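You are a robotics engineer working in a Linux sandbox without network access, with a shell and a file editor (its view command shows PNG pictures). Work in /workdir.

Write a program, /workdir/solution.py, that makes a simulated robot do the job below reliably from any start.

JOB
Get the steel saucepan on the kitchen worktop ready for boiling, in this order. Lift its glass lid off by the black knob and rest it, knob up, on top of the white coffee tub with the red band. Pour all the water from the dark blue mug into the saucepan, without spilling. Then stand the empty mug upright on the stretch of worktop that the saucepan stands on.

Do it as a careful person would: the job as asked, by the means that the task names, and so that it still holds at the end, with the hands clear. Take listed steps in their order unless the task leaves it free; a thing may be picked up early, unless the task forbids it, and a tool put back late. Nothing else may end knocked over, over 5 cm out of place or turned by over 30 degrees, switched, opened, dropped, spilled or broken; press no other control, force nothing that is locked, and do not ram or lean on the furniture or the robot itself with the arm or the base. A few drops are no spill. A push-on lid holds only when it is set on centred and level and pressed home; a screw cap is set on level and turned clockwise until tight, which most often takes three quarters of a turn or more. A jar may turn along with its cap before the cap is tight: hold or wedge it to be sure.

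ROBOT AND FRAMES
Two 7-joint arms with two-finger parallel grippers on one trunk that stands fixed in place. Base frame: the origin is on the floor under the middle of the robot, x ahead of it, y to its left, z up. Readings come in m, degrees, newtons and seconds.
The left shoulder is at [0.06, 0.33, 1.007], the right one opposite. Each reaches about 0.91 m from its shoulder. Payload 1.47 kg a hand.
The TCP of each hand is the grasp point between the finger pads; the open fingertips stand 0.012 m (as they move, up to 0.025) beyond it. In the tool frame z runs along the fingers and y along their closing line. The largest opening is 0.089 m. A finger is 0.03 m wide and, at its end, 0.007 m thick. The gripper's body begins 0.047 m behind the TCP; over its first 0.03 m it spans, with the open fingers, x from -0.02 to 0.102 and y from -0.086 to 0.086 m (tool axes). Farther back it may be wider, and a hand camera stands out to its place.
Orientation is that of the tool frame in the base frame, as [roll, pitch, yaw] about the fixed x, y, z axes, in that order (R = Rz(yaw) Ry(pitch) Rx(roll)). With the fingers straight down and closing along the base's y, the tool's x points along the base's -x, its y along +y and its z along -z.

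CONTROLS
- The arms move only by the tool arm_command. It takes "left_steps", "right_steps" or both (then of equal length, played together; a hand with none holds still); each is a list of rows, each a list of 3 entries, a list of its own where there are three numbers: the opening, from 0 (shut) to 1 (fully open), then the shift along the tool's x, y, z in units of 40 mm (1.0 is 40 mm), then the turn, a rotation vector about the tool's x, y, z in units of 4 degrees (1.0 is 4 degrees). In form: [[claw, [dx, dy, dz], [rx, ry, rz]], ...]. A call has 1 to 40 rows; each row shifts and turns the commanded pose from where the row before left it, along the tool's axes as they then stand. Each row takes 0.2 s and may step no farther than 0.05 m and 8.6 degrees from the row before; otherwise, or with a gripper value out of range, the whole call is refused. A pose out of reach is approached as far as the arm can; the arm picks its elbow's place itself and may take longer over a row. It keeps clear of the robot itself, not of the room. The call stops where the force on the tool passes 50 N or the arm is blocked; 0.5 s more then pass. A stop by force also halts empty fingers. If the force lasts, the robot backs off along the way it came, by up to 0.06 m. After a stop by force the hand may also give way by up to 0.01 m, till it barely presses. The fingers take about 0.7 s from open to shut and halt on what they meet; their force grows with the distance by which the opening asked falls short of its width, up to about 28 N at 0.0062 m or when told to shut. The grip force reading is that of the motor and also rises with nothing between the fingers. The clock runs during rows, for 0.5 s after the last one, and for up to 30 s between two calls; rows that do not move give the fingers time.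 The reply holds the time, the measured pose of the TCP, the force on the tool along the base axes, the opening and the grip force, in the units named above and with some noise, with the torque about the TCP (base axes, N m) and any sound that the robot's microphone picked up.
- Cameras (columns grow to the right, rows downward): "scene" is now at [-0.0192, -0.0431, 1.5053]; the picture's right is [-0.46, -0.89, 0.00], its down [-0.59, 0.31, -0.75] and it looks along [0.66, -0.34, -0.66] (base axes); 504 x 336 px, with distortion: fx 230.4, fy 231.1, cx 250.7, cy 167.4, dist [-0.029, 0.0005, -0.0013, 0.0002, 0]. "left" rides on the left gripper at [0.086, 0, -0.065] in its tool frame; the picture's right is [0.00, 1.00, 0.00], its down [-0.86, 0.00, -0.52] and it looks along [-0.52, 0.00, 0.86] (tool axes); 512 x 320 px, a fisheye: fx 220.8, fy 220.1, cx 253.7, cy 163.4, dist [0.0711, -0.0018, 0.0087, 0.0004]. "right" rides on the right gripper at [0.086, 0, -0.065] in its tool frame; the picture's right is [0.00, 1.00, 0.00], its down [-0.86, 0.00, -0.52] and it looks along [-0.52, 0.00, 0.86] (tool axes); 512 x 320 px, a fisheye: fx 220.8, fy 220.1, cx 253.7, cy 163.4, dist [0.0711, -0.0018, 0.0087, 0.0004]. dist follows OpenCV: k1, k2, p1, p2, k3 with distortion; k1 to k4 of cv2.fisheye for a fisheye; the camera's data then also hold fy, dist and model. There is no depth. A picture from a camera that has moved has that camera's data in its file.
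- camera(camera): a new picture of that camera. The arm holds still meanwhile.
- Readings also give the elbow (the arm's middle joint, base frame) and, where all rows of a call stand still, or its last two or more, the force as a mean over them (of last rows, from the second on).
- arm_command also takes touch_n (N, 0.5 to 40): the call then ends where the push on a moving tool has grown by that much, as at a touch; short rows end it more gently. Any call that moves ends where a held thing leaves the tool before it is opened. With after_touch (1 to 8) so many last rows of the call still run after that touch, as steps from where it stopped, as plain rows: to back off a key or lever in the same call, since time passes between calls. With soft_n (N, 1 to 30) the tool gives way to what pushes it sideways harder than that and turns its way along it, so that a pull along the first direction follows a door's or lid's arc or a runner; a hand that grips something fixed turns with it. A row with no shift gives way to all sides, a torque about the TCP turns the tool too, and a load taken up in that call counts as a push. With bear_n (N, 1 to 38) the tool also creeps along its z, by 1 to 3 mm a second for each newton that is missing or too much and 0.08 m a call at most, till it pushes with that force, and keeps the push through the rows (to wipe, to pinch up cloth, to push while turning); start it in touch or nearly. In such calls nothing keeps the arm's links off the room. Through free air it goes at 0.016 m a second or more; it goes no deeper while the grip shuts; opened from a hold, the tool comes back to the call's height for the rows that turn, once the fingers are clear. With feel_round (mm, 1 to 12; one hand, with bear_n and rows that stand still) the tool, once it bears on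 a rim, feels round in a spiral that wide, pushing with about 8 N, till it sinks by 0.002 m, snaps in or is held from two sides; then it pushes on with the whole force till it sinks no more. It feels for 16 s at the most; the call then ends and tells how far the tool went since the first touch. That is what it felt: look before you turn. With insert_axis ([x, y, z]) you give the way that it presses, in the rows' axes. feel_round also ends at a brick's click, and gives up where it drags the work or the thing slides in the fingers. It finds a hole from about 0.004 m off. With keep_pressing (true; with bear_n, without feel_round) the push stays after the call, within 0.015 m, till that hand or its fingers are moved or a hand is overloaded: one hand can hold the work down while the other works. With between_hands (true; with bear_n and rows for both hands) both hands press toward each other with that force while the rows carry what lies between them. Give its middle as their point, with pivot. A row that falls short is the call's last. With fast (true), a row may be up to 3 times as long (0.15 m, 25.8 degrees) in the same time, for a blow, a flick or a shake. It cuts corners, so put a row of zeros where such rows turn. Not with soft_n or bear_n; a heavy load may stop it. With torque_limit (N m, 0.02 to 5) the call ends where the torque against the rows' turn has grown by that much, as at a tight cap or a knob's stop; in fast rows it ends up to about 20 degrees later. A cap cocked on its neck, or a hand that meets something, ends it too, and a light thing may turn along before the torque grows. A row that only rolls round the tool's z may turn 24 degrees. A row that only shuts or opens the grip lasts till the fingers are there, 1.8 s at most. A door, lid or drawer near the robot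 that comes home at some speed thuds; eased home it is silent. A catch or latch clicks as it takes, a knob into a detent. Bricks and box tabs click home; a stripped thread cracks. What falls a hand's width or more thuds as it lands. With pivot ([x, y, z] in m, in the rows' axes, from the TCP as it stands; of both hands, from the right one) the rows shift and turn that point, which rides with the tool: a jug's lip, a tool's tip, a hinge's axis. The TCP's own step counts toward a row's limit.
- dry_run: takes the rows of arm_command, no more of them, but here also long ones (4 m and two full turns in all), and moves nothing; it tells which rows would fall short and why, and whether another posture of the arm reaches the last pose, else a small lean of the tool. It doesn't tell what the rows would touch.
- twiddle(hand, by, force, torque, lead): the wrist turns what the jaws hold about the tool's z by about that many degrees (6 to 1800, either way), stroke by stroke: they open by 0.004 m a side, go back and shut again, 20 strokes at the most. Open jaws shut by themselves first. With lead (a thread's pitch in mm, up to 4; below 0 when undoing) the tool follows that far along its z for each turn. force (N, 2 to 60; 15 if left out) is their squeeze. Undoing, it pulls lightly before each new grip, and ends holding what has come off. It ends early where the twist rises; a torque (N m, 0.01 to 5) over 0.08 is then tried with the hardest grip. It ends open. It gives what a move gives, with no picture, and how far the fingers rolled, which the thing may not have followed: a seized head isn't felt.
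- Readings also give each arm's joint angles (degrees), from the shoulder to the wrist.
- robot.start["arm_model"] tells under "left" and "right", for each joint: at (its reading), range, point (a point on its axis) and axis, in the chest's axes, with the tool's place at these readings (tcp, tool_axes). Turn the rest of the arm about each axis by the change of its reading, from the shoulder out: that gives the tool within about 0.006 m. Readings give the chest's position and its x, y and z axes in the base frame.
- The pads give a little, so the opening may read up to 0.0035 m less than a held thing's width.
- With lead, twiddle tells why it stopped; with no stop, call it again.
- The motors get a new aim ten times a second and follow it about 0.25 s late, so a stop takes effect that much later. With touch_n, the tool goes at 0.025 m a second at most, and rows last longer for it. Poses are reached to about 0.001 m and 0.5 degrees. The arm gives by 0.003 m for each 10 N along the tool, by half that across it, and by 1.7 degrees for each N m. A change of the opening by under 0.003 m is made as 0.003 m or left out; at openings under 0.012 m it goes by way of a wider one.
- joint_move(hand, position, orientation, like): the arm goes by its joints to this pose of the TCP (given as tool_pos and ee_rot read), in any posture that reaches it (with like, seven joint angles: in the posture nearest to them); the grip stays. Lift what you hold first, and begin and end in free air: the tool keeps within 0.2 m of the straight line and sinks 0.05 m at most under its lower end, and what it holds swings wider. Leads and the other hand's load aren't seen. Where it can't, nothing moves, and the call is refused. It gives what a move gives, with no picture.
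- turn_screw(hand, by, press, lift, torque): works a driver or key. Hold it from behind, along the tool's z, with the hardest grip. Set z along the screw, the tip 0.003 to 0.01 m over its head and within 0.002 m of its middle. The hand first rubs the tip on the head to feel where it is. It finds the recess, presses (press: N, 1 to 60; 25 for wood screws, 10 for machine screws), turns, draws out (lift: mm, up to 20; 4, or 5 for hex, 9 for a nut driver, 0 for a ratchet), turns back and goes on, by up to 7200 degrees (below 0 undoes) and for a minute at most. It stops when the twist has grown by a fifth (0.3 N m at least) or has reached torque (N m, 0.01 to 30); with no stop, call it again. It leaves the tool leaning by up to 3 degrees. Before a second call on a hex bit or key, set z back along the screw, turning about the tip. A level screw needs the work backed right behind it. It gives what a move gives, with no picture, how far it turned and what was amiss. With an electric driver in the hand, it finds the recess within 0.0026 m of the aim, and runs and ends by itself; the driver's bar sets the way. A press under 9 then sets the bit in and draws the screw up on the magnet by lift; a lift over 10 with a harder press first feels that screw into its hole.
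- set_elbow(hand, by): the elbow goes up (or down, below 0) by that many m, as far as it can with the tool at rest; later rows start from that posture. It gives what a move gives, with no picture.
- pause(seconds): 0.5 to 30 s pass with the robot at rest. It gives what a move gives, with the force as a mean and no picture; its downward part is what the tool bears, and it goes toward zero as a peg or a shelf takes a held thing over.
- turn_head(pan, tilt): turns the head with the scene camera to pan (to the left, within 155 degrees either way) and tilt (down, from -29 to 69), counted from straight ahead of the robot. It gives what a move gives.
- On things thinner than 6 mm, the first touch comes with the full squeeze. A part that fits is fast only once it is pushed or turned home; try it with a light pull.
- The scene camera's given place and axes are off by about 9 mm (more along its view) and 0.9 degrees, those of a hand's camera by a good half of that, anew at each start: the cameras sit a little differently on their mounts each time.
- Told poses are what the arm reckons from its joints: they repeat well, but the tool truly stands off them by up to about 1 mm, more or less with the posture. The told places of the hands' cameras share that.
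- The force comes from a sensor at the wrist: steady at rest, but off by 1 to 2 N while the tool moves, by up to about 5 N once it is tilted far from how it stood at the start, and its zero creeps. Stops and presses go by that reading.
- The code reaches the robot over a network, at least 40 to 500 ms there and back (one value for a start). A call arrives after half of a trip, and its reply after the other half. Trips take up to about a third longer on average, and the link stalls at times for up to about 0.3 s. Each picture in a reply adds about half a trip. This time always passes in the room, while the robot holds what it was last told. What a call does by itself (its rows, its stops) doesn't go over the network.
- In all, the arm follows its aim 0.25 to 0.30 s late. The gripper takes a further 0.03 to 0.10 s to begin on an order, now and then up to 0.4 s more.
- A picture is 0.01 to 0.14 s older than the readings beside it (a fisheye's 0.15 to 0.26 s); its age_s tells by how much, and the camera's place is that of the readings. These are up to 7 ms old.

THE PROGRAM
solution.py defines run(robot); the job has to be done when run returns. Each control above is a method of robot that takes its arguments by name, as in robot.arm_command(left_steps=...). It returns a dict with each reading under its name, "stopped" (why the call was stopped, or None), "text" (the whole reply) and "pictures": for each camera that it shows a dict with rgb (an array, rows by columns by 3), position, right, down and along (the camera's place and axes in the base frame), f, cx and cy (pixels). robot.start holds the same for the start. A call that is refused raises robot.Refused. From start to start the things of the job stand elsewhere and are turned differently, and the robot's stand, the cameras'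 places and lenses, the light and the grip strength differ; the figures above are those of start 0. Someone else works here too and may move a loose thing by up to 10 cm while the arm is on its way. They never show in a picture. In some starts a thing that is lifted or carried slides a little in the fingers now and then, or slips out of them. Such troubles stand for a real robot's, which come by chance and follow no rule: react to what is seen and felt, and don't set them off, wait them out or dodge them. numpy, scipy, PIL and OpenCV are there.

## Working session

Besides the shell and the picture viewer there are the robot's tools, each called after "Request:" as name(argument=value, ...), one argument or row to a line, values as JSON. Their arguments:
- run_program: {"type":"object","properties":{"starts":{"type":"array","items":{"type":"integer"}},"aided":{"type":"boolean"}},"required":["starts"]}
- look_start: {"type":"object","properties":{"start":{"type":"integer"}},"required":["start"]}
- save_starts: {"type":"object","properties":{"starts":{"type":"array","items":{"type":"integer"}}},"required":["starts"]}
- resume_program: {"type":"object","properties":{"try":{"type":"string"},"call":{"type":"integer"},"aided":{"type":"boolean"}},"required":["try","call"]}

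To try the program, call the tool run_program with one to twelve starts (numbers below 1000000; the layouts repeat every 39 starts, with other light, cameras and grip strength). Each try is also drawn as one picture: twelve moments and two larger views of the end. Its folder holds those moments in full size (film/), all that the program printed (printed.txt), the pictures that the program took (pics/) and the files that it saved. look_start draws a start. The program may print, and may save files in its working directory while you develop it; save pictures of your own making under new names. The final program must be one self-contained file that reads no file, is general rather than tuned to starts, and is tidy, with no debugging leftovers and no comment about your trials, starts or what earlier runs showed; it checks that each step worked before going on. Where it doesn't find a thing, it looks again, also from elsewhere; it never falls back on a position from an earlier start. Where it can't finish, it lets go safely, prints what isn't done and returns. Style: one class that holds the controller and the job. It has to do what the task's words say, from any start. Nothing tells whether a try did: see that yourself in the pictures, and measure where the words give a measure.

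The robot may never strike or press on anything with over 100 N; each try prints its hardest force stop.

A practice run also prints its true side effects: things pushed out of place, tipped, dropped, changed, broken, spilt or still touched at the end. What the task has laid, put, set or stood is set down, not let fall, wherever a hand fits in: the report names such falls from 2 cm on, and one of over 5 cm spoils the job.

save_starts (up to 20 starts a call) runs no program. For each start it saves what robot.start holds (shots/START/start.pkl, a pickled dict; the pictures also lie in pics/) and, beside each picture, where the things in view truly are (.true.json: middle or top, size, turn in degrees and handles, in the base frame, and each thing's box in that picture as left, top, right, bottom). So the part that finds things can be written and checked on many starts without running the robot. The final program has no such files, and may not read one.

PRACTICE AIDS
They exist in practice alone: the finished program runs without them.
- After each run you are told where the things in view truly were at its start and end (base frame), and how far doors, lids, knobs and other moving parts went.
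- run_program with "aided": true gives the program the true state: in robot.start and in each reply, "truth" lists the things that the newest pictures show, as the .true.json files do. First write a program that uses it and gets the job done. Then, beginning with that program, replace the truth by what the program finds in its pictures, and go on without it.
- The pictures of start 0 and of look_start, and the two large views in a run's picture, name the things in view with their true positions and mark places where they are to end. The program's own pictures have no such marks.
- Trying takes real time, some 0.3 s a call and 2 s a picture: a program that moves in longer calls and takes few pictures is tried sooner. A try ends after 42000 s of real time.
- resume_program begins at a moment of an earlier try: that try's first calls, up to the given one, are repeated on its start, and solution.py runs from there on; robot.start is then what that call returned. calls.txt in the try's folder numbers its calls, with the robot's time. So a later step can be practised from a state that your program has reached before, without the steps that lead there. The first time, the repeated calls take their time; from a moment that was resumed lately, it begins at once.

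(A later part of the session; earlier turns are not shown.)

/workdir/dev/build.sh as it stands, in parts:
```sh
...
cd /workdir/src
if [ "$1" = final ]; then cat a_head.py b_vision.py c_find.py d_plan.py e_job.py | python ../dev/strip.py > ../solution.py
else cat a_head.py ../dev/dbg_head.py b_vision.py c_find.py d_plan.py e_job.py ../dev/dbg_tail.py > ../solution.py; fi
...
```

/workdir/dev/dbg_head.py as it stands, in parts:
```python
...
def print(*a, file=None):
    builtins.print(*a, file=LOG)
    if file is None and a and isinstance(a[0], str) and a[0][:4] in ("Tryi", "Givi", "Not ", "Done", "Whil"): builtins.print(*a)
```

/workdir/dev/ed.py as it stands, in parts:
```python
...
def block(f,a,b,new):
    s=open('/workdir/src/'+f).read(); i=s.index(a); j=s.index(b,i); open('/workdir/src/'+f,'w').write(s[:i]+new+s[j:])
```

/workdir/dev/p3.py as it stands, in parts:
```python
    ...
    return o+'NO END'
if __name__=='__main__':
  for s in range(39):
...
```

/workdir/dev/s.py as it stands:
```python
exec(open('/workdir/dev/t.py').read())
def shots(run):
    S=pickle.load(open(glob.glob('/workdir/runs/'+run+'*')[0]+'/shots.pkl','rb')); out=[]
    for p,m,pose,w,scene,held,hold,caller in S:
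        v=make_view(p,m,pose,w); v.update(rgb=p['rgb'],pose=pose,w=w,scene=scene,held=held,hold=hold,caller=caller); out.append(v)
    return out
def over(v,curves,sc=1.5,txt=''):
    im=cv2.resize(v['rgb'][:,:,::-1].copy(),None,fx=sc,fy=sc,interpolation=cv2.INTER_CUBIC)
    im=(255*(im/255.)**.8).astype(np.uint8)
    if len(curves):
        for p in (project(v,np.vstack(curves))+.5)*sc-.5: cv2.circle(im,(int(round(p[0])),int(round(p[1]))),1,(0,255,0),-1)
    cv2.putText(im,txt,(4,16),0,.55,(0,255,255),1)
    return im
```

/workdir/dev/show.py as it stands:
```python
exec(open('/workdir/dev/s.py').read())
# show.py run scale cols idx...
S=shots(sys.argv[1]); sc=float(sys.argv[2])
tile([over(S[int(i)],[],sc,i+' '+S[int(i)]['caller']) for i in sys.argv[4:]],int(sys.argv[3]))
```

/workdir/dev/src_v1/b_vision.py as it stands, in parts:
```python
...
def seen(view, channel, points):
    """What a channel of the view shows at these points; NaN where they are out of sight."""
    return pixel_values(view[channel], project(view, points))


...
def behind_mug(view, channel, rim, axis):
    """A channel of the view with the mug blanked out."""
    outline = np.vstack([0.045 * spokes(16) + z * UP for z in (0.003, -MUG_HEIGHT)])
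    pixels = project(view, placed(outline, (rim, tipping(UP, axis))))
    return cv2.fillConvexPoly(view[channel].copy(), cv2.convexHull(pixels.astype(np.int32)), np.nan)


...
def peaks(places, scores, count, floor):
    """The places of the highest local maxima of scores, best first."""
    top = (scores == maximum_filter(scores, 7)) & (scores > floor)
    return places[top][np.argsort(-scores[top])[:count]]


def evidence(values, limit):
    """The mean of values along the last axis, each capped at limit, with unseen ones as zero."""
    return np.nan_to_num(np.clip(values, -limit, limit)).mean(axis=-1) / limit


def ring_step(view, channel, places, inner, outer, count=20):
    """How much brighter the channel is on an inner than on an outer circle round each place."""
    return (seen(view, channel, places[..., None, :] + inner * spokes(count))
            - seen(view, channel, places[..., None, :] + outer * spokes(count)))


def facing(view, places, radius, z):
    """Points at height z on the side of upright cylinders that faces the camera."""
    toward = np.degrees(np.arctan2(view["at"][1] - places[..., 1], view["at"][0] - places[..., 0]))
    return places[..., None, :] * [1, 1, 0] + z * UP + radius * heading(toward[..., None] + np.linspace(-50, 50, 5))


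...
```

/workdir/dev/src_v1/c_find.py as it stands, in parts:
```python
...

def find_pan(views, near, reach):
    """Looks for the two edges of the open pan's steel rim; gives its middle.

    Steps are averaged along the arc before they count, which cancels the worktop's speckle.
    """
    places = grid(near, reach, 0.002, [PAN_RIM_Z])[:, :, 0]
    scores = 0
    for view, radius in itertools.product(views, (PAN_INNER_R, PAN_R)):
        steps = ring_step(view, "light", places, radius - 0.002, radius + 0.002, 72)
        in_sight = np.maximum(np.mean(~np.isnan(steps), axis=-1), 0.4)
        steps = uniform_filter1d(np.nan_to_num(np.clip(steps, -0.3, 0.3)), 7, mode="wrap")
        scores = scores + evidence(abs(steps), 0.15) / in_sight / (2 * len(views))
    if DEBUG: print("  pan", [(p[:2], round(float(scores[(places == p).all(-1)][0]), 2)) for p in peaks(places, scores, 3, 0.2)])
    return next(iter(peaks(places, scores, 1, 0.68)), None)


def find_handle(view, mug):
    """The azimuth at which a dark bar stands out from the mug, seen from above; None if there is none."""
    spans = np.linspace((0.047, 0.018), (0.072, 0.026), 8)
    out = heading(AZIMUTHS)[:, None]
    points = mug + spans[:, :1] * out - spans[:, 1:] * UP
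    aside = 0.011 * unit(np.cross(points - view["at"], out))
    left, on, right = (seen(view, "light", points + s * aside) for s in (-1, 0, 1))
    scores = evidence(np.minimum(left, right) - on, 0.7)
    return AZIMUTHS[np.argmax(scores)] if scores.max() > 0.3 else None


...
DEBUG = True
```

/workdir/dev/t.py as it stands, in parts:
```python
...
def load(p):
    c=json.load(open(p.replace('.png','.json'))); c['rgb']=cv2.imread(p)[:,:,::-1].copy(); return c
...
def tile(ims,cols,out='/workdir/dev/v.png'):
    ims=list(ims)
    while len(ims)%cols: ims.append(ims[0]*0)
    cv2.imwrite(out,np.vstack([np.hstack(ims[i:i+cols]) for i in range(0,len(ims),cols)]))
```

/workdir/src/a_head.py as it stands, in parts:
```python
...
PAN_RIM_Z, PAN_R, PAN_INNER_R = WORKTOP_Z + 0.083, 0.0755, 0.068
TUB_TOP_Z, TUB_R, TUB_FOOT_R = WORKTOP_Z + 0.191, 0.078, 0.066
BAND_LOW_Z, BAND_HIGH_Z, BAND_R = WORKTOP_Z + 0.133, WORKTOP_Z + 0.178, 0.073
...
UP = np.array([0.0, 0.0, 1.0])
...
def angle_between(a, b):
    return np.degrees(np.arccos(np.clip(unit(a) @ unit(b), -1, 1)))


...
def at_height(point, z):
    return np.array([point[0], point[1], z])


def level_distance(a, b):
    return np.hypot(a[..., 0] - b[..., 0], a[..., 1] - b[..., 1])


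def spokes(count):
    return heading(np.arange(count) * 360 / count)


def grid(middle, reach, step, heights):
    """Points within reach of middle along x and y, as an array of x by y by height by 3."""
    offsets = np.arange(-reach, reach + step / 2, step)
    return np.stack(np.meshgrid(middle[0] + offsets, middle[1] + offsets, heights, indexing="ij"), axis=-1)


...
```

View /workdir/dev/v.png

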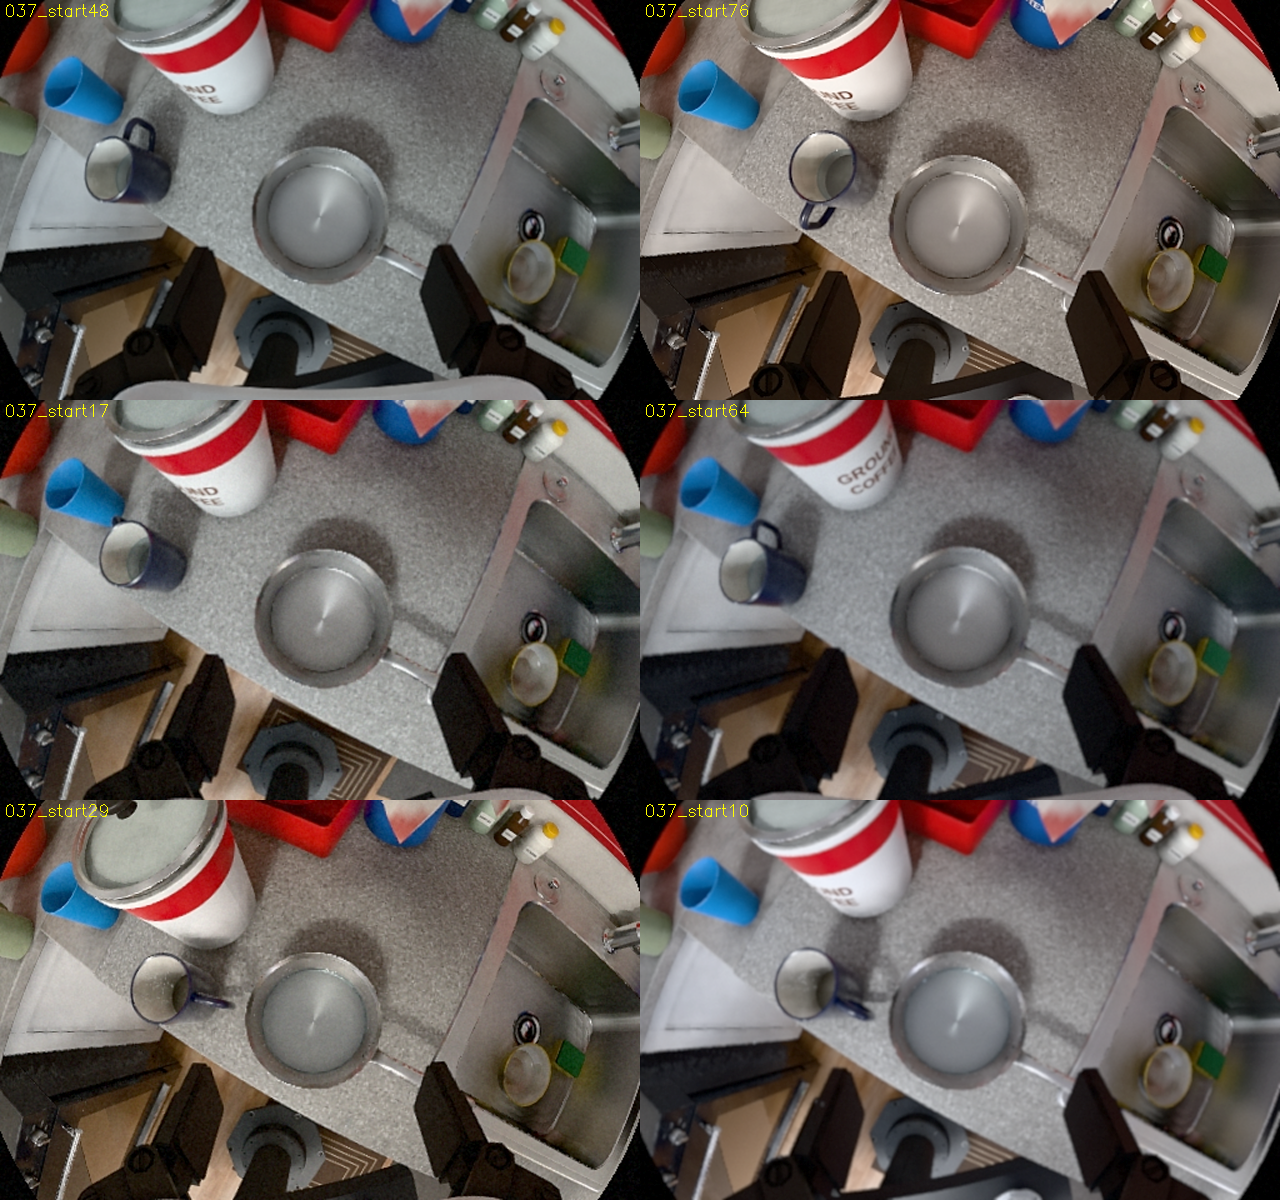

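```bash
cd /workdir/dev && cat > pd.py <<'EOF'
# data set of views of the open pan
exec(open('/workdir/dev/s.py').read())
D=[]
for d in sorted(glob.glob('/workdir/runs/02[4-8]_*')+glob.glob('/workdir/runs/03[3-7]_*')):
    try: S=shots(d.split('/')[-1])
    except Exception: continue
    firsts=[v for v in S if v['caller']=='check_between_fingers']
    if not firsts or 'pan' not in firsts[0]['scene']: continue
    pan=firsts[0]['scene']['pan']; n=0
    for i,v in enumerate(S):
        kind=None
        if v['caller']=='look_down_on':
            kind='top' if level_distance(v['pose'][0],pan)<0.06 else 'mug'
        if v['caller']=='look_down_on_mug': kind='mug'
        if v['caller']=='measure_hold' and v['held']=='mug':
            place,axes=v['pose']; tilt=angle_between(axes@v['hold'][1],UP)
            if 18<tilt<24 and level_distance(place,pan)<0.16 and S[i-1]['caller']=='measure_hold':
                kind='peek' if abs(axes[2,2])<0.12 else 'peek10'
                m=behind_mug(v,'light',place+axes@v['hold'][0],axes@v['hold'][1]); v['light']=m
        if kind:
            D.append((d.split('/')[-1]+':%d'%i,kind,pan,{k:v[k] for k in('at','axes','focal','middle','lens','light','colour','rgb')}))
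import collections; print(collections.Counter(k for _,k,_,_ in D))
pickle.dump(D,open('/tmp/pans.pkl','wb'))
EOF
python pd.py; nproc
cat > pe.py <<'EOF'
exec(open('/workdir/dev/t.py').read())
from multiprocessing import Pool
D=pickle.load(open('/tmp/pans.pkl','rb'))
def old(view,places):
    scores=0
    for radius in (PAN_INNER_R,PAN_R):
        steps=ring_step(view,"light",places,radius-0.002,radius+0.002,72)
        in_sight=np.maximum(np.mean(~np.isnan(steps),axis=-1),0.4)
        steps=uniform_filter1d(np.nan_to_num(np.clip(steps,-0.3,0.3)),7,mode="wrap")
        scores=scores+evidence(abs(steps),0.15)/in_sight/2
    return scores
def mk(n=96,w=7,e=0.02,radii=(PAN_INNER_R,PAN_R),d=0.002,floor=0.4):
    def f(view,places):
        scores=0
        for radius in radii:
            a,b=(seen(view,'light',places[...,None,:]+r*spokes(n)) for r in(radius-d,radius+d))
            across=a-b; m=(a+b)/2; along=(np.roll(m,1,-1)-m)*(2*d)/(2*np.pi*radius/n)
            ok=~np.isnan(across+along); sight=np.maximum(ok.mean(-1),floor)
            sm=lambda x: uniform_filter1d(np.where(ok,x,0),w,mode='wrap')
            s=abs(sm(across))/(np.sqrt(np.maximum(sm(across**2+2*along**2),0))+e)
            scores=scores+(s**2).mean(-1)/sight/len(radii)
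        return scores
    return f
V={'old':old,'a':mk(),'w11':mk(w=11),'e.05':mk(e=.05),'w5':mk(w=5),'d3':mk(d=.003)}
def ev(item):
    name,kind,pan,v=item; places=grid(pan+[.0007,.0007,0],0.13,0.002,[PAN_RIM_Z])[:,:,0]; dist=level_distance(places,pan); out=[]
    for k,f in V.items():
        s=f(v,places); near=np.where(dist<0.016,s,-9); out.append((near.max(),s[dist>0.025].max(),dist.ravel()[near.argmax()]))
    return out
def report(D):
    with Pool() as p: R=np.array(p.map(ev,D))
    for kind in('top','mug','peek','peek10'):
        m=np.array([k==kind for _,k,_,_ in D])
        if m.any():
          for j,k in enumerate(V):
            t,f,e=R[m,j].T
            print('%6s %6s n%d true min %.2f med %.2f | false med %.2f max %.2f | ratio min %.2f p10 %.2f med %.2f | err med %.1f max %.1f'%(kind,k,m.sum(),t.min(),np.median(t),np.median(f),f.max(),(t/f).min(),np.percentile(t/f,10),np.median(t/f),1000*np.median(e),1000*e.max()))
    return R
if __name__=='__main__':
    sub=[x for k in('top','mug','peek') for x in [y for y in D if y[1]==k][::-1][:24]]
    report(sub)
EOF
time OMP_NUM_THREADS=1 python pe.py
```

```text
Counter({'mug': 167, 'top': 31, 'peek10': 25, 'peek': 24})
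2
   top    old n24 true min 0.69 med 0.75 | false med 0.71 max 0.76 | ratio min 0.95 p10 0.97 med 1.07 | err med 4.9 max 8.7
   top      a n24 true min 0.43 med 0.50 | false med 0.32 max 0.35 | ratio min 1.33 p10 1.39 med 1.55 | err med 1.5 max 8.7
   top    w11 n24 true min 0.39 med 0.45 | false med 0.29 max 0.32 | ratio min 1.36 p10 1.41 med 1.53 | err med 3.0 max 8.7
   top   e.05 n24 true min 0.36 med 0.41 | false med 0.29 max 0.31 | ratio min 1.19 p10 1.26 med 1.47 | err med 1.0 max 8.7
   top     w5 n24 true min 0.47 med 0.53 | false med 0.35 max 0.37 | ratio min 1.34 p10 1.40 med 1.53 | err med 1.5 max 8.7
   top     d3 n24 true min 0.49 med 0.54 | false med 0.35 max 0.38 | ratio min 1.39 p10 1.40 med 1.52 | err med 3.6 max 6.7
   mug    old n24 true min 0.75 med 0.86 | false med 0.57 max 0.73 | ratio min 1.03 p10 1.23 med 1.45 | err med 5.4 max 11.0
   mug      a n24 true min 0.48 med 0.55 | false med 0.29 max 0.35 | ratio min 1.46 p10 1.54 med 1.88 | err med 5.4 max 11.0
   mug    w11 n24 true min 0.42 med 0.51 | false med 0.27 max 0.32 | ratio min 1.36 p10 1.63 med 1.90 | err med 5.4 max 11.0
   mug   e.05 n24 true min 0.39 med 0.46 | false med 0.22 max 0.30 | ratio min 1.49 p10 1.56 med 2.07 | err med 5.4 max 11.0
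   mug     w5 n24 true min 0.52 med 0.57 | false med 0.32 max 0.38 | ratio min 1.44 p10 1.47 med 1.83 | err med 5.4 max 11.0
   mug     d3 n24 true min 0.51 med 0.57 | false med 0.34 max 0.40 | ratio min 1.34 p10 1.43 med 1.72 | err med 5.4 max 11.7
  peek    old n24 true min 0.00 med 0.81 | false med 0.61 max 0.78 | ratio min 0.00 p10 1.24 med 1.34 | err med 4.7 max 15.7
  peek      a n24 true min 0.00 med 0.53 | false med 0.29 max 0.34 | ratio min 0.00 p10 1.41 med 1.79 | err med 4.7 max 15.7
  peek    w11 n24 true min 0.00 med 0.52 | false med 0.28 max 0.31 | ratio min 0.00 p10 1.35 med 1.84 | err med 4.7 max 15.7
  peek   e.05 n24 true min 0.00 med 0.47 | false med 0.24 max 0.27 | ratio min 0.00 p10 1.41 med 1.93 | err med 4.7 max 15.7
  peek     w5 n24 true min 0.00 med 0.55 | false med 0.31 max 0.36 | ratio min 0.00 p10 1.43 med 1.76 | err med 4.7 max 15.7
  peek     d3 n24 true min 0.00 med 0.51 | false med 0.30 max 0.37 | ratio min 0.00 p10 1.38 med 1.71 | err med 4.7 max 15.7
real	2m46.771s
user	4m34.082s
sys	0m27.445s
```

```bash
cd /workdir/dev && cat > pf.py <<'EOF'
exec(open('/workdir/dev/t.py').read())
D=pickle.load(open('/tmp/pans.pkl','rb'))
rs=np.arange(0.03,0.1,0.0005); ims=[]
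for kind,n in(('top',4),('mug',2),('peek',2)):
  for name,k,pan,v in [x for x in D if x[1]==kind][::-5][:n]:
    P=pan+rs[:,None,None]*spokes(400)
    a=np.nan_to_num(seen(v,'light',P),nan=-1); im=np.clip((a+1)*170,0,255).astype(np.uint8); im=cv2.cvtColor(cv2.resize(im,None,fx=1.5,fy=1.5),cv2.COLOR_GRAY2BGR)
    for r in(PAN_INNER_R,PAN_R):
        y=int((r-rs[0])/0.0005*1.5); im[y,::12]=(0,255,0)
    cv2.putText(im,name+' '+kind,(4,16),0,.5,(0,255,255),1); ims.append(im)
tile(ims,2)
for kind in('top','mug','peek'):
    C=np.array([[np.nanmedian(seen(v,'colour',pan+r*spokes(16))) for r in(.02,.04,.06)]+[np.nanpercentile(seen(v,'colour',pan+.055*spokes(32)),90),np.nanpercentile(seen(v,'light',pan+.055*spokes(32)),10)] for _,k,pan,v in D if k==kind])
    print(kind,np.nanpercentile(C,[0,50,100],axis=0))
EOF
python pf.py 2>/dev/null
```

```text
top [[ 0.0227  0.0202  0.0358  0.0665 -0.9702]
 [ 0.058   0.0524  0.0556  0.1603 -0.7564]
 [ 0.1295  0.1269  0.0846  0.2363 -0.4634]]
mug [[ 0.0102  0.0301  0.0277  0.0475 -1.4005]
 [ 0.0445  0.057   0.0501  0.1327 -0.6626]
 [ 0.6059  0.5676  0.53    0.5965 -0.1188]]
peek [[ 0.0249  0.0308  0.0335  0.069  -1.1856]
 [ 0.0479  0.0694  0.1076  0.2589 -0.9821]
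 [ 0.5475  0.5056  0.5908  0.5765 -0.6478]]
```

View /workdir/dev/v.png

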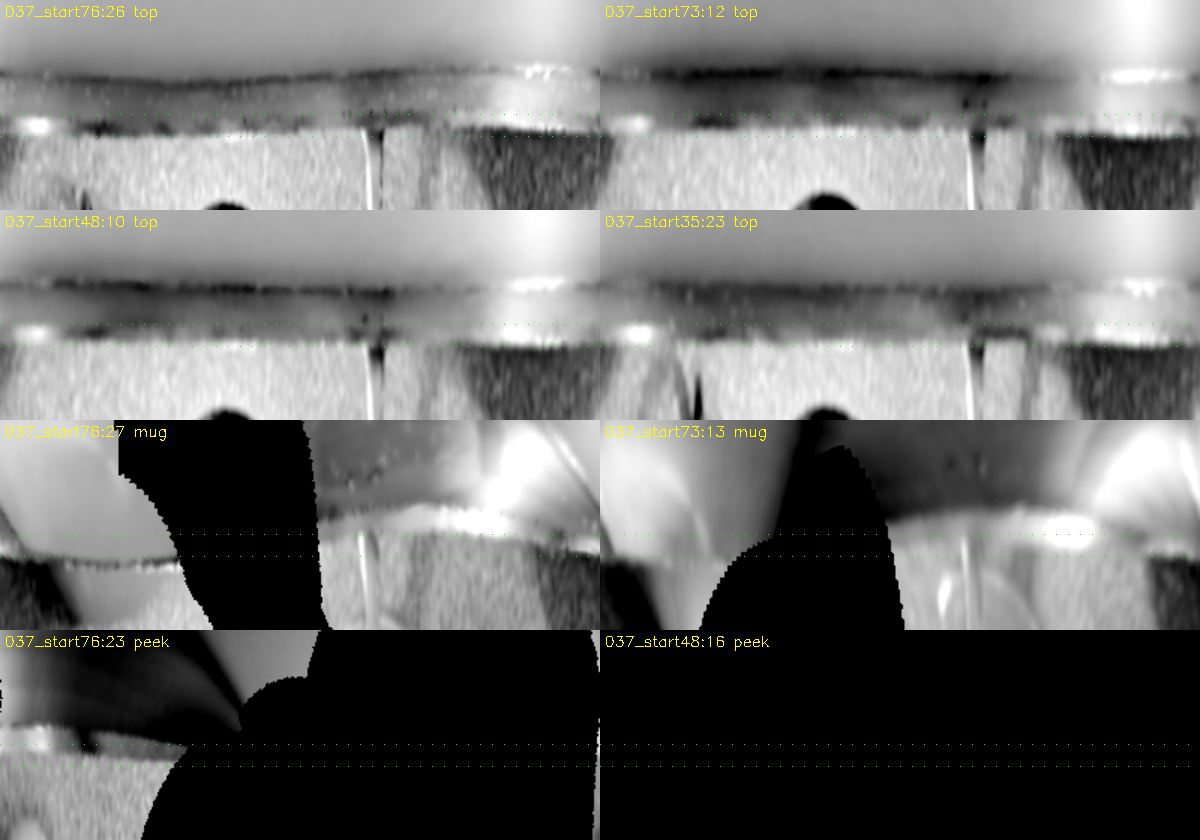

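```bash
cd /workdir/dev && cat > pg.py <<'EOF'
exec(open('/workdir/dev/t.py').read())
D=pickle.load(open('/tmp/pans.pkl','rb'))
def f(view,places,radius,n=96,w=7,e=0.02,d=0.002):
    a,b=(seen(view,'light',places[...,None,:]+r[...,None,None]*spokes(n)) for r in(radius-d,radius+d))
    across=a-b; m=(a+b)/2; along=(np.roll(m,1,-1)-m)*(2*d)/(2*np.pi*.072/n)
    ok=~np.isnan(across+along); sight=np.maximum(ok.mean(-1),.4)
    sm=lambda x: uniform_filter1d(np.where(ok,x,0),w,mode='wrap')
    s=abs(sm(across))/(np.sqrt(np.maximum(sm(across**2+2*along**2),0))+e)
    return (s**2).mean(-1)/sight
zs=np.arange(0.978,0.997,0.002); rs=np.arange(0.062,0.082,0.001)
np.set_printoptions(precision=2,linewidth=200)
for kind in('top','mug','peek','peek10'):
    S=[]
    for _,k,pan,v in D:
        if k==kind:
            P=np.array([[at_height(pan,z) for r in rs] for z in zs]); S.append(f(v,P,np.broadcast_to(rs,P.shape[:2])))
    print(kind,'r',np.round(rs*1000).astype(int))
    for z,row in zip(zs,np.mean(S,0)): print('%.3f '%z,' '.join('%2d'%(100*x) for x in row))
# floor circle
zs=np.arange(0.91,0.93,0.004); rs=np.arange(0.056,0.076,0.001)
for kind in('top','mug','peek'):
    S=[f(v,P:=np.array([[at_height(pan,z) for r in rs] for z in zs]),np.broadcast_to(rs,P.shape[:2])) for _,k,pan,v in D if k==kind]
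    print(kind,'r',np.round(rs*1000).astype(int))
    for z,row in zip(zs,np.mean(S,0)): print('%.3f '%z,' '.join('%2d'%(100*x) for x in row))
EOF
python pg.py
```

```text
top r [62 63 64 65 66 67 68 69 70 71 72 73 74 75 76 77 78 79 80 81 82]
0.978  47 49 49 47 44 40 34 29 28 31 33 35 38 48 58 67 69 64 51 36 22
0.980  48 49 48 46 42 37 32 28 29 32 34 36 43 53 63 69 67 58 43 29 16
0.982  49 49 47 45 40 35 29 28 31 33 36 38 48 58 67 69 64 51 36 22 13
0.984  49 49 46 43 38 33 28 29 32 34 37 43 53 63 69 68 58 43 28 15 12
0.986  49 48 45 41 36 30 29 31 33 36 39 49 59 67 69 64 50 35 21 13 11
0.988  49 47 44 39 34 29 30 32 34 37 43 53 64 69 68 58 42 27 15 12 11
0.990  49 46 42 37 31 29 31 33 36 39 49 59 68 69 64 50 34 20 13 11 11
0.992  48 45 40 35 30 30 32 34 37 44 54 64 69 67 58 42 27 15 12 11 11
0.994  47 43 38 33 29 31 33 36 39 49 59 68 69 63 49 34 20 13 11 11 11
0.996  45 41 36 31 30 32 34 38 44 54 65 70 67 57 41 26 15 12 12 11 11
mug r [62 63 64 65 66 67 68 69 70 71 72 73 74 75 76 77 78 79 80 81 82]
0.978  20 19 19 21 25 28 32 34 35 35 38 43 46 47 45 42 38 35 33 31 29
0.980  21 20 20 21 25 30 34 37 38 42 46 48 48 47 45 42 38 34 32 29 27
0.982  22 21 22 24 27 30 35 42 47 48 47 47 47 46 45 42 39 35 30 27 24
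0.984  24 25 26 26 28 34 41 47 49 48 45 44 45 46 47 45 41 34 28 23 19
0.986  26 27 29 32 35 38 42 45 46 44 42 40 44 49 50 47 41 31 23 17 14
0.988  29 32 35 37 39 39 40 40 40 39 38 41 48 51 50 46 38 27 17 12 10
0.990  35 37 38 39 39 37 35 34 33 37 41 45 48 49 47 41 33 21 12  9  9
0.992  38 38 38 37 35 32 30 31 35 39 41 44 45 44 41 35 27 19 13 10  9
0.994  39 37 35 32 30 30 32 34 36 38 37 39 39 37 33 29 25 20 15 11  9
0.996  36 33 30 29 30 32 34 35 35 33 32 32 32 30 28 27 25 21 16 12 10
peek r [62 63 64 65 66 67 68 69 70 71 72 73 74 75 76 77 78 79 80 81 82]
0.978  18 18 18 18 17 16 16 18 20 19 22 26 32 40 44 44 40 32 23 21 22
0.980  19 19 18 17 16 17 20 22 20 21 30 39 46 48 44 36 26 21 22 26 31
0.982  18 17 17 17 19 21 23 21 24 36 45 49 49 41 29 22 23 27 33 36 36
0.984  18 18 19 21 22 23 23 30 42 49 51 47 35 23 23 27 35 39 40 36 30
0.986  19 21 23 24 25 28 35 44 50 49 41 29 23 27 35 41 44 42 35 25 15
0.988  23 24 25 27 33 39 44 46 43 34 26 26 34 41 46 47 42 31 18 10  5
0.990  26 28 32 37 40 42 39 35 30 27 32 40 46 48 46 38 25 13  7  5  4
0.992  33 37 39 39 37 33 30 29 33 39 45 48 48 42 32 20 11  5  4  4  4
0.994  40 39 35 32 29 28 32 38 43 47 48 44 37 26 16  9  5  3  4  4  4
0.996  36 31 28 28 30 35 41 46 47 44 39 31 22 14  9  6  5  5  5  5  5
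peek10 r [62 63 64 65 66 67 68 69 70 71 72 73 74 75 76 77 78 79 80 81 82]
0.978  16 17 17 17 18 19 20 22 24 24 25 31 41 49 52 52 47 38 31 26 25
0.980  17 17 17 18 19 20 23 26 26 27 35 45 54 56 53 44 33 28 29 32 35
0.982  16 17 18 20 22 25 27 26 28 39 51 56 56 49 38 29 30 35 41 41 39
0.984  17 19 21 24 27 28 28 31 43 54 56 52 44 32 28 37 45 48 46 39 31
0.986  20 23 26 27 29 32 35 44 52 52 47 37 29 34 45 53 54 48 39 26 14
0.988  25 27 30 32 35 38 43 47 46 40 33 31 42 53 57 56 50 35 18  8  5
0.990  28 32 35 37 40 41 40 39 36 34 37 48 57 58 56 47 30 12  6  5  4
0.992  33 37 39 38 36 34 33 34 38 44 52 57 57 51 40 24  9  5  5  5  5
0.994  37 37 35 32 30 31 36 43 49 53 55 52 44 33 21 12  6  5  5  5  6
0.996  34 31 29 29 33 39 45 50 52 50 43 37 28 21 15 10  6  6  6  7  6
top r [56 57 58 59 60 61 62 63 64 65 66 67 68 69 70 71 72 73 74 75]
0.910  45 48 51 54 56 57 57 57 55 55 56 58 59 56 50 46 41 40 42 43
0.914  48 51 54 56 57 57 57 56 55 56 58 59 58 52 47 43 40 42 43 44
0.918  50 53 55 57 58 58 57 55 56 58 59 58 54 48 45 39 41 43 44 45
0.922  52 55 57 58 58 57 56 56 57 59 59 56 49 46 40 41 43 44 45 46
0.926  54 56 58 58 58 57 56 57 59 59 57 51 47 42 41 43 44 45 46 45
0.930  56 58 58 58 57 56 57 59 60 58 52 48 43 40 43 44 45 46 46 44
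mug r [56 57 58 59 60 61 62 63 64 65 66 67 68 69 70 71 72 73 74 75]
0.910  28 31 34 37 39 40 41 41 41 40 39 39 38 38 38 37 35 34 32 30
0.914  33 35 38 39 41 41 42 41 41 41 41 41 39 37 35 34 31 28 26 27
0.918  37 38 39 39 39 39 40 40 41 42 42 40 38 35 31 27 26 27 27 27
0.922  39 38 37 37 37 37 38 39 40 41 40 38 36 34 29 26 26 26 25 24
0.926  37 37 36 36 36 35 36 36 37 38 39 38 36 32 28 25 23 21 21 20
0.930  37 36 35 33 33 34 35 36 37 37 36 34 31 28 25 22 20 18 17 17
peek r [56 57 58 59 60 61 62 63 64 65 66 67 68 69 70 71 72 73 74 75]
0.910  15 18 20 23 26 30 33 35 38 39 39 39 38 37 34 33 32 29 25 22
0.914  22 24 28 31 34 36 38 39 39 39 38 36 34 34 33 30 23 23 27 29
0.918  29 32 35 37 39 40 40 39 37 36 35 34 34 29 21 25 28 32 35 35
0.922  36 38 39 40 39 38 37 36 35 35 33 25 24 26 30 34 36 36 33 29
0.926  39 39 39 38 37 37 37 36 30 27 26 28 33 36 37 37 33 28 23 19
0.930  38 37 37 37 37 32 29 28 28 31 34 37 37 35 32 28 23 18 14 12
```

```bash
cd /workdir/dev && cat > pe2.py <<'EOF'
import pe
from pe import *
def mk(circles,n=72,w=5,e=0.02,d=0.002,floor=0.4,p=2):
    def f(view,places):
        scores=0
        for z,radius in circles:
            a,b=(seen(view,'light',places[...,None,:]+(z-PAN_RIM_Z)*UP+r*spokes(n)) for r in(radius-d,radius+d))
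            across=a-b; m=(a+b)/2; along=(np.roll(m,1,-1)-m)*(2*d)/(2*np.pi*radius/n)
            ok=~np.isnan(across+along); sight=np.maximum(ok.mean(-1),floor)
            sm=lambda x: uniform_filter1d(np.where(ok,x,0),w,mode='wrap')
            s=sm(across)**2/(np.maximum(sm(across**2+p*along**2),0)+e*e)
            scores=scores+s.mean(-1)/sight/len(circles)
        return scores
    return f
O,I,F=(.988,.076),(.986,.070),(.914,.064)
pe.V.clear(); pe.V.update({'O':mk([O],e=.05),'OI':mk([O,I],e=.05),'OIF':mk([O,I,F],e=.05),'OIp6':mk([O,I],e=.05,p=6),'OIe.1':mk([O,I],e=.1,p=4),'OIw7':mk([O,I],e=.05,p=4,w=7)})
if __name__=='__main__':
    sub=[x for k in('top','mug','peek') for x in [y for y in D if y[1]==k and y[0]!='037_start48:16'][::-1][:24]]
    report(sub)
EOF
time OMP_NUM_THREADS=1 python pe2.py
```

```text
   top      O n24 true min 0.75 med 0.79 | false med 0.48 max 0.53 | ratio min 1.52 p10 1.53 med 1.62 | err med 1.0 max 2.8
   top     OI n24 true min 0.54 med 0.60 | false med 0.37 max 0.40 | ratio min 1.46 p10 1.48 med 1.59 | err med 1.2 max 3.0
   top    OIF n24 true min 0.57 med 0.61 | false med 0.34 max 0.39 | ratio min 1.64 p10 1.66 med 1.79 | err med 1.2 max 3.0
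   top   OIp6 n24 true min 0.49 med 0.54 | false med 0.30 max 0.34 | ratio min 1.57 p10 1.63 med 1.77 | err med 1.0 max 3.0
   top  OIe.1 n24 true min 0.47 med 0.52 | false med 0.31 max 0.35 | ratio min 1.45 p10 1.50 med 1.64 | err med 1.0 max 3.0
   top   OIw7 n24 true min 0.48 med 0.51 | false med 0.30 max 0.35 | ratio min 1.51 p10 1.54 med 1.66 | err med 1.5 max 5.7
   mug      O n24 true min 0.58 med 0.68 | false med 0.39 max 0.44 | ratio min 1.39 p10 1.43 med 1.76 | err med 1.5 max 10.7
   mug     OI n24 true min 0.58 med 0.64 | false med 0.37 max 0.39 | ratio min 1.50 p10 1.54 med 1.78 | err med 1.5 max 4.9
   mug    OIF n24 true min 0.54 med 0.59 | false med 0.30 max 0.36 | ratio min 1.54 p10 1.76 med 1.95 | err med 1.5 max 4.8
   mug   OIp6 n24 true min 0.51 med 0.57 | false med 0.29 max 0.31 | ratio min 1.64 p10 1.74 med 1.98 | err med 1.5 max 4.9
   mug  OIe.1 n24 true min 0.49 med 0.56 | false med 0.27 max 0.31 | ratio min 1.72 p10 1.73 med 2.11 | err med 1.0 max 4.9
   mug   OIw7 n24 true min 0.49 med 0.57 | false med 0.30 max 0.33 | ratio min 1.53 p10 1.67 med 1.88 | err med 1.5 max 4.9
  peek      O n23 true min 0.00 med 0.61 | false med 0.38 max 0.46 | ratio min 0.00 p10 1.27 med 1.48 | err med 3.0 max 15.7
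  peek     OI n23 true min 0.00 med 0.60 | false med 0.35 max 0.42 | ratio min 0.00 p10 1.38 med 1.67 | err med 1.5 max 15.7
  peek    OIF n23 true min 0.00 med 0.56 | false med 0.30 max 0.33 | ratio min 0.00 p10 1.61 med 1.91 | err med 1.5 max 15.7
  peek   OIp6 n23 true min 0.00 med 0.56 | false med 0.28 max 0.31 | ratio min 0.00 p10 1.49 med 1.92 | err med 1.5 max 15.7
  peek  OIe.1 n23 true min 0.00 med 0.56 | false med 0.28 max 0.31 | ratio min 0.00 p10 1.45 med 2.00 | err med 1.5 max 15.7
  peek   OIw7 n23 true min 0.00 med 0.56 | false med 0.30 max 0.32 | ratio min 0.00 p10 1.44 med 1.85 | err med 1.5 max 15.7
real	2m3.580s
user	3m28.726s
sys	0m17.691s
```

```bash
cd /workdir && cat > /tmp/e.py <<'EOF'
exec(open('/workdir/dev/ed.py').read())
block('c_find.py','def find_pan(','def find_handle(','''def find_pan(views, near, reach):
    """Looks for the edges of the open pan's rim and floor, faint as they are; gives the middle of its top."""
    places = grid(near, reach, 0.002, [PAN_RIM_Z])[:, :, 0]
    scores = np.mean([ring_likeness(view, places - depth * UP, radius)
                      for view in views for depth, radius in PAN_EDGES], axis=0)
    if DEBUG: print("  pan", [(p[:2], round(float(scores[(places == p).all(-1)][0]), 2)) for p in peaks(places, scores, 3, 0.1)])
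    return next(iter(peaks(places, scores, 1, 0.37)), None)


''')
sub('b_vision.py','def facing(view','''def ring_likeness(view, places, radius):
    """From 0 to 1, how much of a level circle round each place has an edge that runs along it.

    Steps across the circle are averaged along its arc before they count, which cancels the worktop's speckle.
    """
    inner, outer = (seen(view, "light", places[..., None, :] + (radius + dr) * spokes(72)) for dr in (-0.002, 0.002))
    across, along = inner - outer, np.roll(inner + outer, 1, axis=-1) - inner - outer
    in_sight = ~np.isnan(along)
    step, unrest = (uniform_filter1d(np.where(in_sight, values, 0), 5, mode="wrap")
                    for values in (across, across ** 2 + 0.6 * along ** 2))
    return np.mean(step ** 2 / (unrest + 0.0025), axis=-1) / np.maximum(in_sight.mean(axis=-1), 0.4)


def facing(view''')
sub('a_head.py','TUB_TOP_Z, TUB_R','PAN_EDGES = [(0.005, 0.076), (0.007, 0.070), (0.079, 0.064)]  # depth under its top, and radius\nTUB_TOP_Z, TUB_R')
EOF
python /tmp/e.py && dev/build.sh dev && cd dev && cat > pe3.py <<'EOF'
import pe
from pe import *
pe.V.clear(); pe.V['new']=lambda view,places: np.mean([ring_likeness(view,places-d*UP,r) for d,r in PAN_EDGES],axis=0)
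if __name__=='__main__':
    sub=[y for y in D if y[0] not in('037_start48:16','037_start48:17')]
    R=report(sub)
    for i in np.argsort(R[:,0,0])[:8]: print(sub[i][:2],R[i,0])
    for i in np.argsort(-R[:,0,1])[:4]: print(sub[i][:2],R[i,0])
EOF
time OMP_NUM_THREADS=1 python pe3.py
```

```text
1240 ../solution.py
   top    new n31 true min 0.53 med 0.56 | false med 0.28 max 0.32 | ratio min 1.86 p10 1.91 med 2.03 | err med 1.0 max 3.0
   mug    new n167 true min 0.13 med 0.51 | false med 0.24 max 0.59 | ratio min 0.23 p10 1.78 med 2.19 | err med 1.5 max 11.8
  peek    new n22 true min 0.43 med 0.53 | false med 0.24 max 0.27 | ratio min 1.66 p10 1.87 med 2.16 | err med 1.5 max 3.4
peek10    new n25 true min 0.00 med 0.62 | false med 0.22 max 0.26 | ratio min 0.00 p10 1.25 med 2.76 | err med 1.5 max 15.7
('027_start81:20', 'peek10') [0.     0.149  0.0157]
('027_start81:19', 'peek10') [0.0028 0.1352 0.0156]
('025_start51:10', 'peek10') [0.1174 0.1871 0.0151]
('025_start51:41', 'mug') [0.125  0.551  0.0034]
('025_start51:58', 'mug') [0.1301 0.567  0.0118]
('025_start51:51', 'mug') [0.1313 0.5788 0.0073]
('025_start51:47', 'mug') [0.132  0.5613 0.0073]
('025_start51:61', 'mug') [0.1337 0.5923 0.0053]
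('025_start51:61', 'mug') [0.1337 0.5923 0.0053]
('025_start51:51', 'mug') [0.1313 0.5788 0.0073]
('025_start51:58', 'mug') [0.1301 0.567  0.0118]
('025_start51:47', 'mug') [0.132  0.5613 0.0073]
real	1m44.982s
user	3m1.409s
sys	0m17.785s
```

```bash
cd /workdir/dev && grep -h -E "see pan|Trying" ../runs/025_start51/log.txt | uniq | head -12; grep -h -E "see pan|Trying|FAULT" ../runs/027_start81/log.txt | uniq | head; cat fault_tail.py; sed -i "s/if y\[0\] not in('037_start48:16','037_start48:17')/if y[0] not in('037_start48:16','037_start48:17') and y[0][:11] not in('025_start51','027_start81')/" pe3.py; OMP_NUM_THREADS=1 python pe3.py; python show.py 025_start51 1.25 2 7 41
```

```text
see pan [ 0.5476 -0.3379  0.993 ]
Trying again: the pan is not where it was
see pan [ 0.4956 -0.3899  0.993 ]
see pan [ 0.4856 -0.4019  0.993 ]
Trying again: the water has not left the mug
see pan [ 0.4956 -0.3899  0.993 ]
see pan [ 0.4856 -0.4019  0.993 ]
see pan [ 0.4836 -0.4039  0.993 ]
Trying again: the water has not left the mug
see pan [ 0.4956 -0.3899  0.993 ]
see pan [ 0.4856 -0.4019  0.993 ]
see pan [ 0.4836 -0.4019  0.993 ]
FAULT lid
FAULT tub
FAULT mug
see pan [ 0.5094 -0.2994  0.993 ]
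FAULT pan
Trying again: the pan is not where it was
see pan [ 0.5105 -0.3055  0.993 ]
see pan [ 0.5045 -0.3135  0.993 ]

_see, _take, _aim = SaucepanJob.see, SaucepanJob.take, SaucepanJob.aim_pour
FIRED = set()
def once(k):
    if k in FIRED: return False
    FIRED.add(k); print("FAULT", k); return True
def see(self, name, view):
    r = _see(self, name, view)
    if name == "tub" and self.held == "lid" and once("tub"):
        tub = self.scene["tub"].copy(); axes = self.pose()[1]; away = unit((self.scene["lid"] - tub) * [1, 1, 0])
        for gap in (0.2, 0.175):
            z = np.interp(gap, (0.16, 0.26), (PAN_RIM_Z + KNOB_OVER_RING + HOVER, TUB_TOP_Z + KNOB_OVER_FOOT + 0.025))
            self.travel(self.holding_at(at_height(tub + gap * away, z), axes))
            f = find_tub([self.look()], tub, 0.13)
            print("Trying gap", gap, None if f is None else (f - tub) * 1000)
        self.scene["tub"] = tub + RNG.choice([0.025, 0.035, 0.035]) * heading(RNG.uniform(100, 260))
    return r
def take(self, name, *a):
    if name == "lid" and once("lid"):
        d = 0.07 * heading(RNG.uniform(90, 270)); self.scene["lid"] = self.scene["lid"] + d; self.scene["pan"] = self.scene["pan"] + d
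    return _take(self, name, *a)
_ld = SaucepanJob.look_down_on_mug
def ld(self):
    if once("mug"): self.scene["mug"] = self.scene["mug"] + 0.09 * heading(RNG.uniform(90, 270))
    return _ld(self)
def aim_pour(self, poses):
    if once("pan"):
        d = 0.08 * heading(RNG.uniform(0, 360)); print("shift", d); self.scene["pan"] = self.scene["pan"] + d; poses = self.plan_pour()
    return _aim(self, poses)
SaucepanJob.see, SaucepanJob.take, SaucepanJob.aim_pour, SaucepanJob.look_down_on_mug = see, take, aim_pour, ld
RNG = np.random.default_rng()
   top    new n31 true min 0.53 med 0.56 | false med 0.28 max 0.32 | ratio min 1.86 p10 1.91 med 2.03 | err med 1.0 max 3.0
   mug    new n152 true min 0.42 med 0.51 | false med 0.23 max 0.29 | ratio min 1.67 p10 1.86 med 2.22 | err med 1.5 max 7.2
  peek    new n22 true min 0.43 med 0.53 | false med 0.24 max 0.27 | ratio min 1.66 p10 1.87 med 2.16 | err med 1.5 max 3.4
peek10    new n21 true min 0.56 med 0.64 | false med 0.22 max 0.26 | ratio min 2.20 p10 2.42 med 2.77 | err med 1.5 max 3.4
('033_start203:17', 'mug') [0.4231 0.2476 0.0054]
('037_start73:22', 'peek') [0.4341 0.2255 0.003 ]
('036_start4:17', 'peek') [0.4354 0.2188 0.0018]
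('036_start203:17', 'mug') [0.4408 0.2418 0.0038]
('033_start36:14', 'peek') [0.4419 0.2656 0.0015]
('037_start35:20', 'peek') [0.4447 0.233  0.0015]
('037_start64:23', 'peek') [0.4455 0.241  0.0034]
('028_start100:23', 'mug') [0.446  0.1994 0.0049]
('037_start64:17', 'top') [0.591  0.3185 0.003 ]
('037_start73:16', 'top') [0.5656 0.3005 0.001 ]
('037_start64:13', 'top') [0.6066 0.2987 0.0015]
('037_start64:26', 'top') [0.5789 0.2957 0.003 ]
```

View /workdir/dev/v.png

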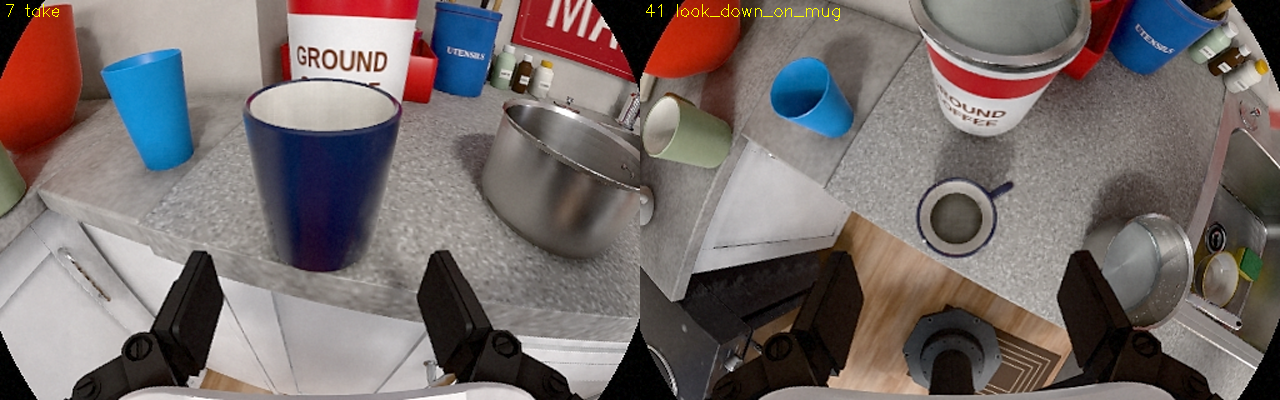

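```bash
cd /workdir && ls runs/025_start51; grep -n -v -E "^  (lid|knob|tub|mug|edge)" runs/025_start51/log.txt | sed -n 28,62p | cut -c1-160; cd dev; python show.py 025_start51 1.25 2 9 10 11 12
```

```text
calls.txt
film.png
log.txt
printed.txt
shots.pkl
solution.py
41:see lid [ 0.7909 -0.2681  1.1453]
42:lid off [ 0.0008  0.003  -0.0002] [0. 0. 1.]
43:58 [0.5972, -0.1263, 1.1799] F [-0.2, -0.7, 0.0] w 0.0887 [-15, 0, 44, 93, -26, 62, 51] E [ 0.11 -0.3   1.3 ] 
44:LOOK 6 look_down_on_mug t=58
46:see mug [ 0.6319 -0.1383  1.0078]
48:  pan [(array([ 0.5476, -0.3379]), 0.93), (array([ 0.4156, -0.3839]), 0.73), (array([ 0.5416, -0.3039]), 0.62)]
49:see pan [ 0.5476 -0.3379  0.993 ]
50:side -30.0 -22.0
51:62 [0.5575, -0.0958, 0.9606] F [0.1, -0.6, -0.5] w 0.0887 [0, 25, 54, 124, -103, 92, 137] E [ 0.21 -0.29  1.26] 
52:LOOK 7 take t=62
54:see mug [ 0.6308 -0.1392  1.0068]
55:64 [0.5693, -0.1037, 0.9581] F [-0.3, -0.2, -0.5] w 0.0887 [-1, 25, 53, 124, -104, 90, 137] E [ 0.22 -0.29  1.26] 
56:68 [0.6254, -0.1358, 0.9583] F [-0.1, -0.4, 0.0] w 0.0887 [-4, 27, 48, 120, -110, 84, 135] E [ 0.23 -0.3   1.25] 
57:LOOK 8 check_between_fingers t=68
58:  held mug [ 0.0003  0.0005 -0.0001  0.0037  0.0044] 0.8823529411764706
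59:75 [0.6259, -0.1366, 1.0731] F [0.0, -0.9, -5.1] w 0.0788 [-12, 12, 54, 117, -100, 75, 122] E [ 0.16 -0.31  1.29] 
60:LOOK 9 measure_hold t=75
61:  held mug [ 0.0007  0.0002 -0.0004  0.0195  0.0054] 0.86
62:hold [48.2965  0.3513 -2.6521] 1.0724531208285015
63:83 [0.5279, -0.3895, 1.0761] F [0.9, 0.7, -0.1] w 0.0815 [-3, -29, -3, 147, -158, 18, 158] E [-0.04 -0.33  1.29] 
64:weight 0.5
65:87 [0.4702, -0.4291, 1.0736] F [1.3, 0.4, -1.4] w 0.0815 [-4, -41, -10, 156, -161, 16, 134] E [-0.1  -0.33  1.26] 
66:LOOK 10 measure_hold t=87
67:  held mug [ 0.0087  0.0012 -0.0383 -0.0013  0.0973] 1.0
68:hold [ 8.9982  1.3897 -3.8985] 14.971111407115352
69:  pan [(array([ 0.4876, -0.4019]), 0.6), (array([ 0.4856, -0.3919]), 0.49), (array([ 0.6336, -0.4159]), 0.42)]
70:Trying again: the pan is not where it was
71:98 [0.6324, -0.1401, 1.0646] F [0.8, -0.6, -4.8] w 0.0815 [-12, 15, 54, 116, -101, 76, 116] E [ 0.17 -0.31  1.28] 
72:99 [0.6333, -0.1398, 1.0628] F [-0.1, -0.3, -5.2] w 0.0815 [-12, 15, 54, 115, -101, 76, 116] E [ 0.18 -0.31  1.28] 
73:103 [0.6338, -0.1394, 0.9972] F [0.0, -0.5, -3.7] w 0.0815 [-7, 23, 50, 118, -107, 81, 124] E [ 0.21 -0.31  1.26] stopped in row 16 (right hand): the force o
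74:108 [0.5648, -0.0973, 0.9977] F [0.6, -0.6, -0.5] w 0.0887 [-1, 20, 54, 122, -98, 88, 126] E [ 0.19 -0.29  1.27] 
75:112 [0.5101, -0.06, 1.24] F [0.3, -0.1, -0.6] w 0.0887 [-5, -3, 44, 83, -20, 78, 49] E [ 0.08 -0.3   1.3 ] 
76:115 [0.5977, -0.1299, 1.1796] F [-0.1, -0.3, -0.3] w 0.0887 [-9, 0, 38, 94, -25, 61, 50] E [ 0.1 -0.3  1.3] 
77:LOOK 11 look_down_on_mug t=115
79:see mug [ 0.6325 -0.1374  1.0075]
```

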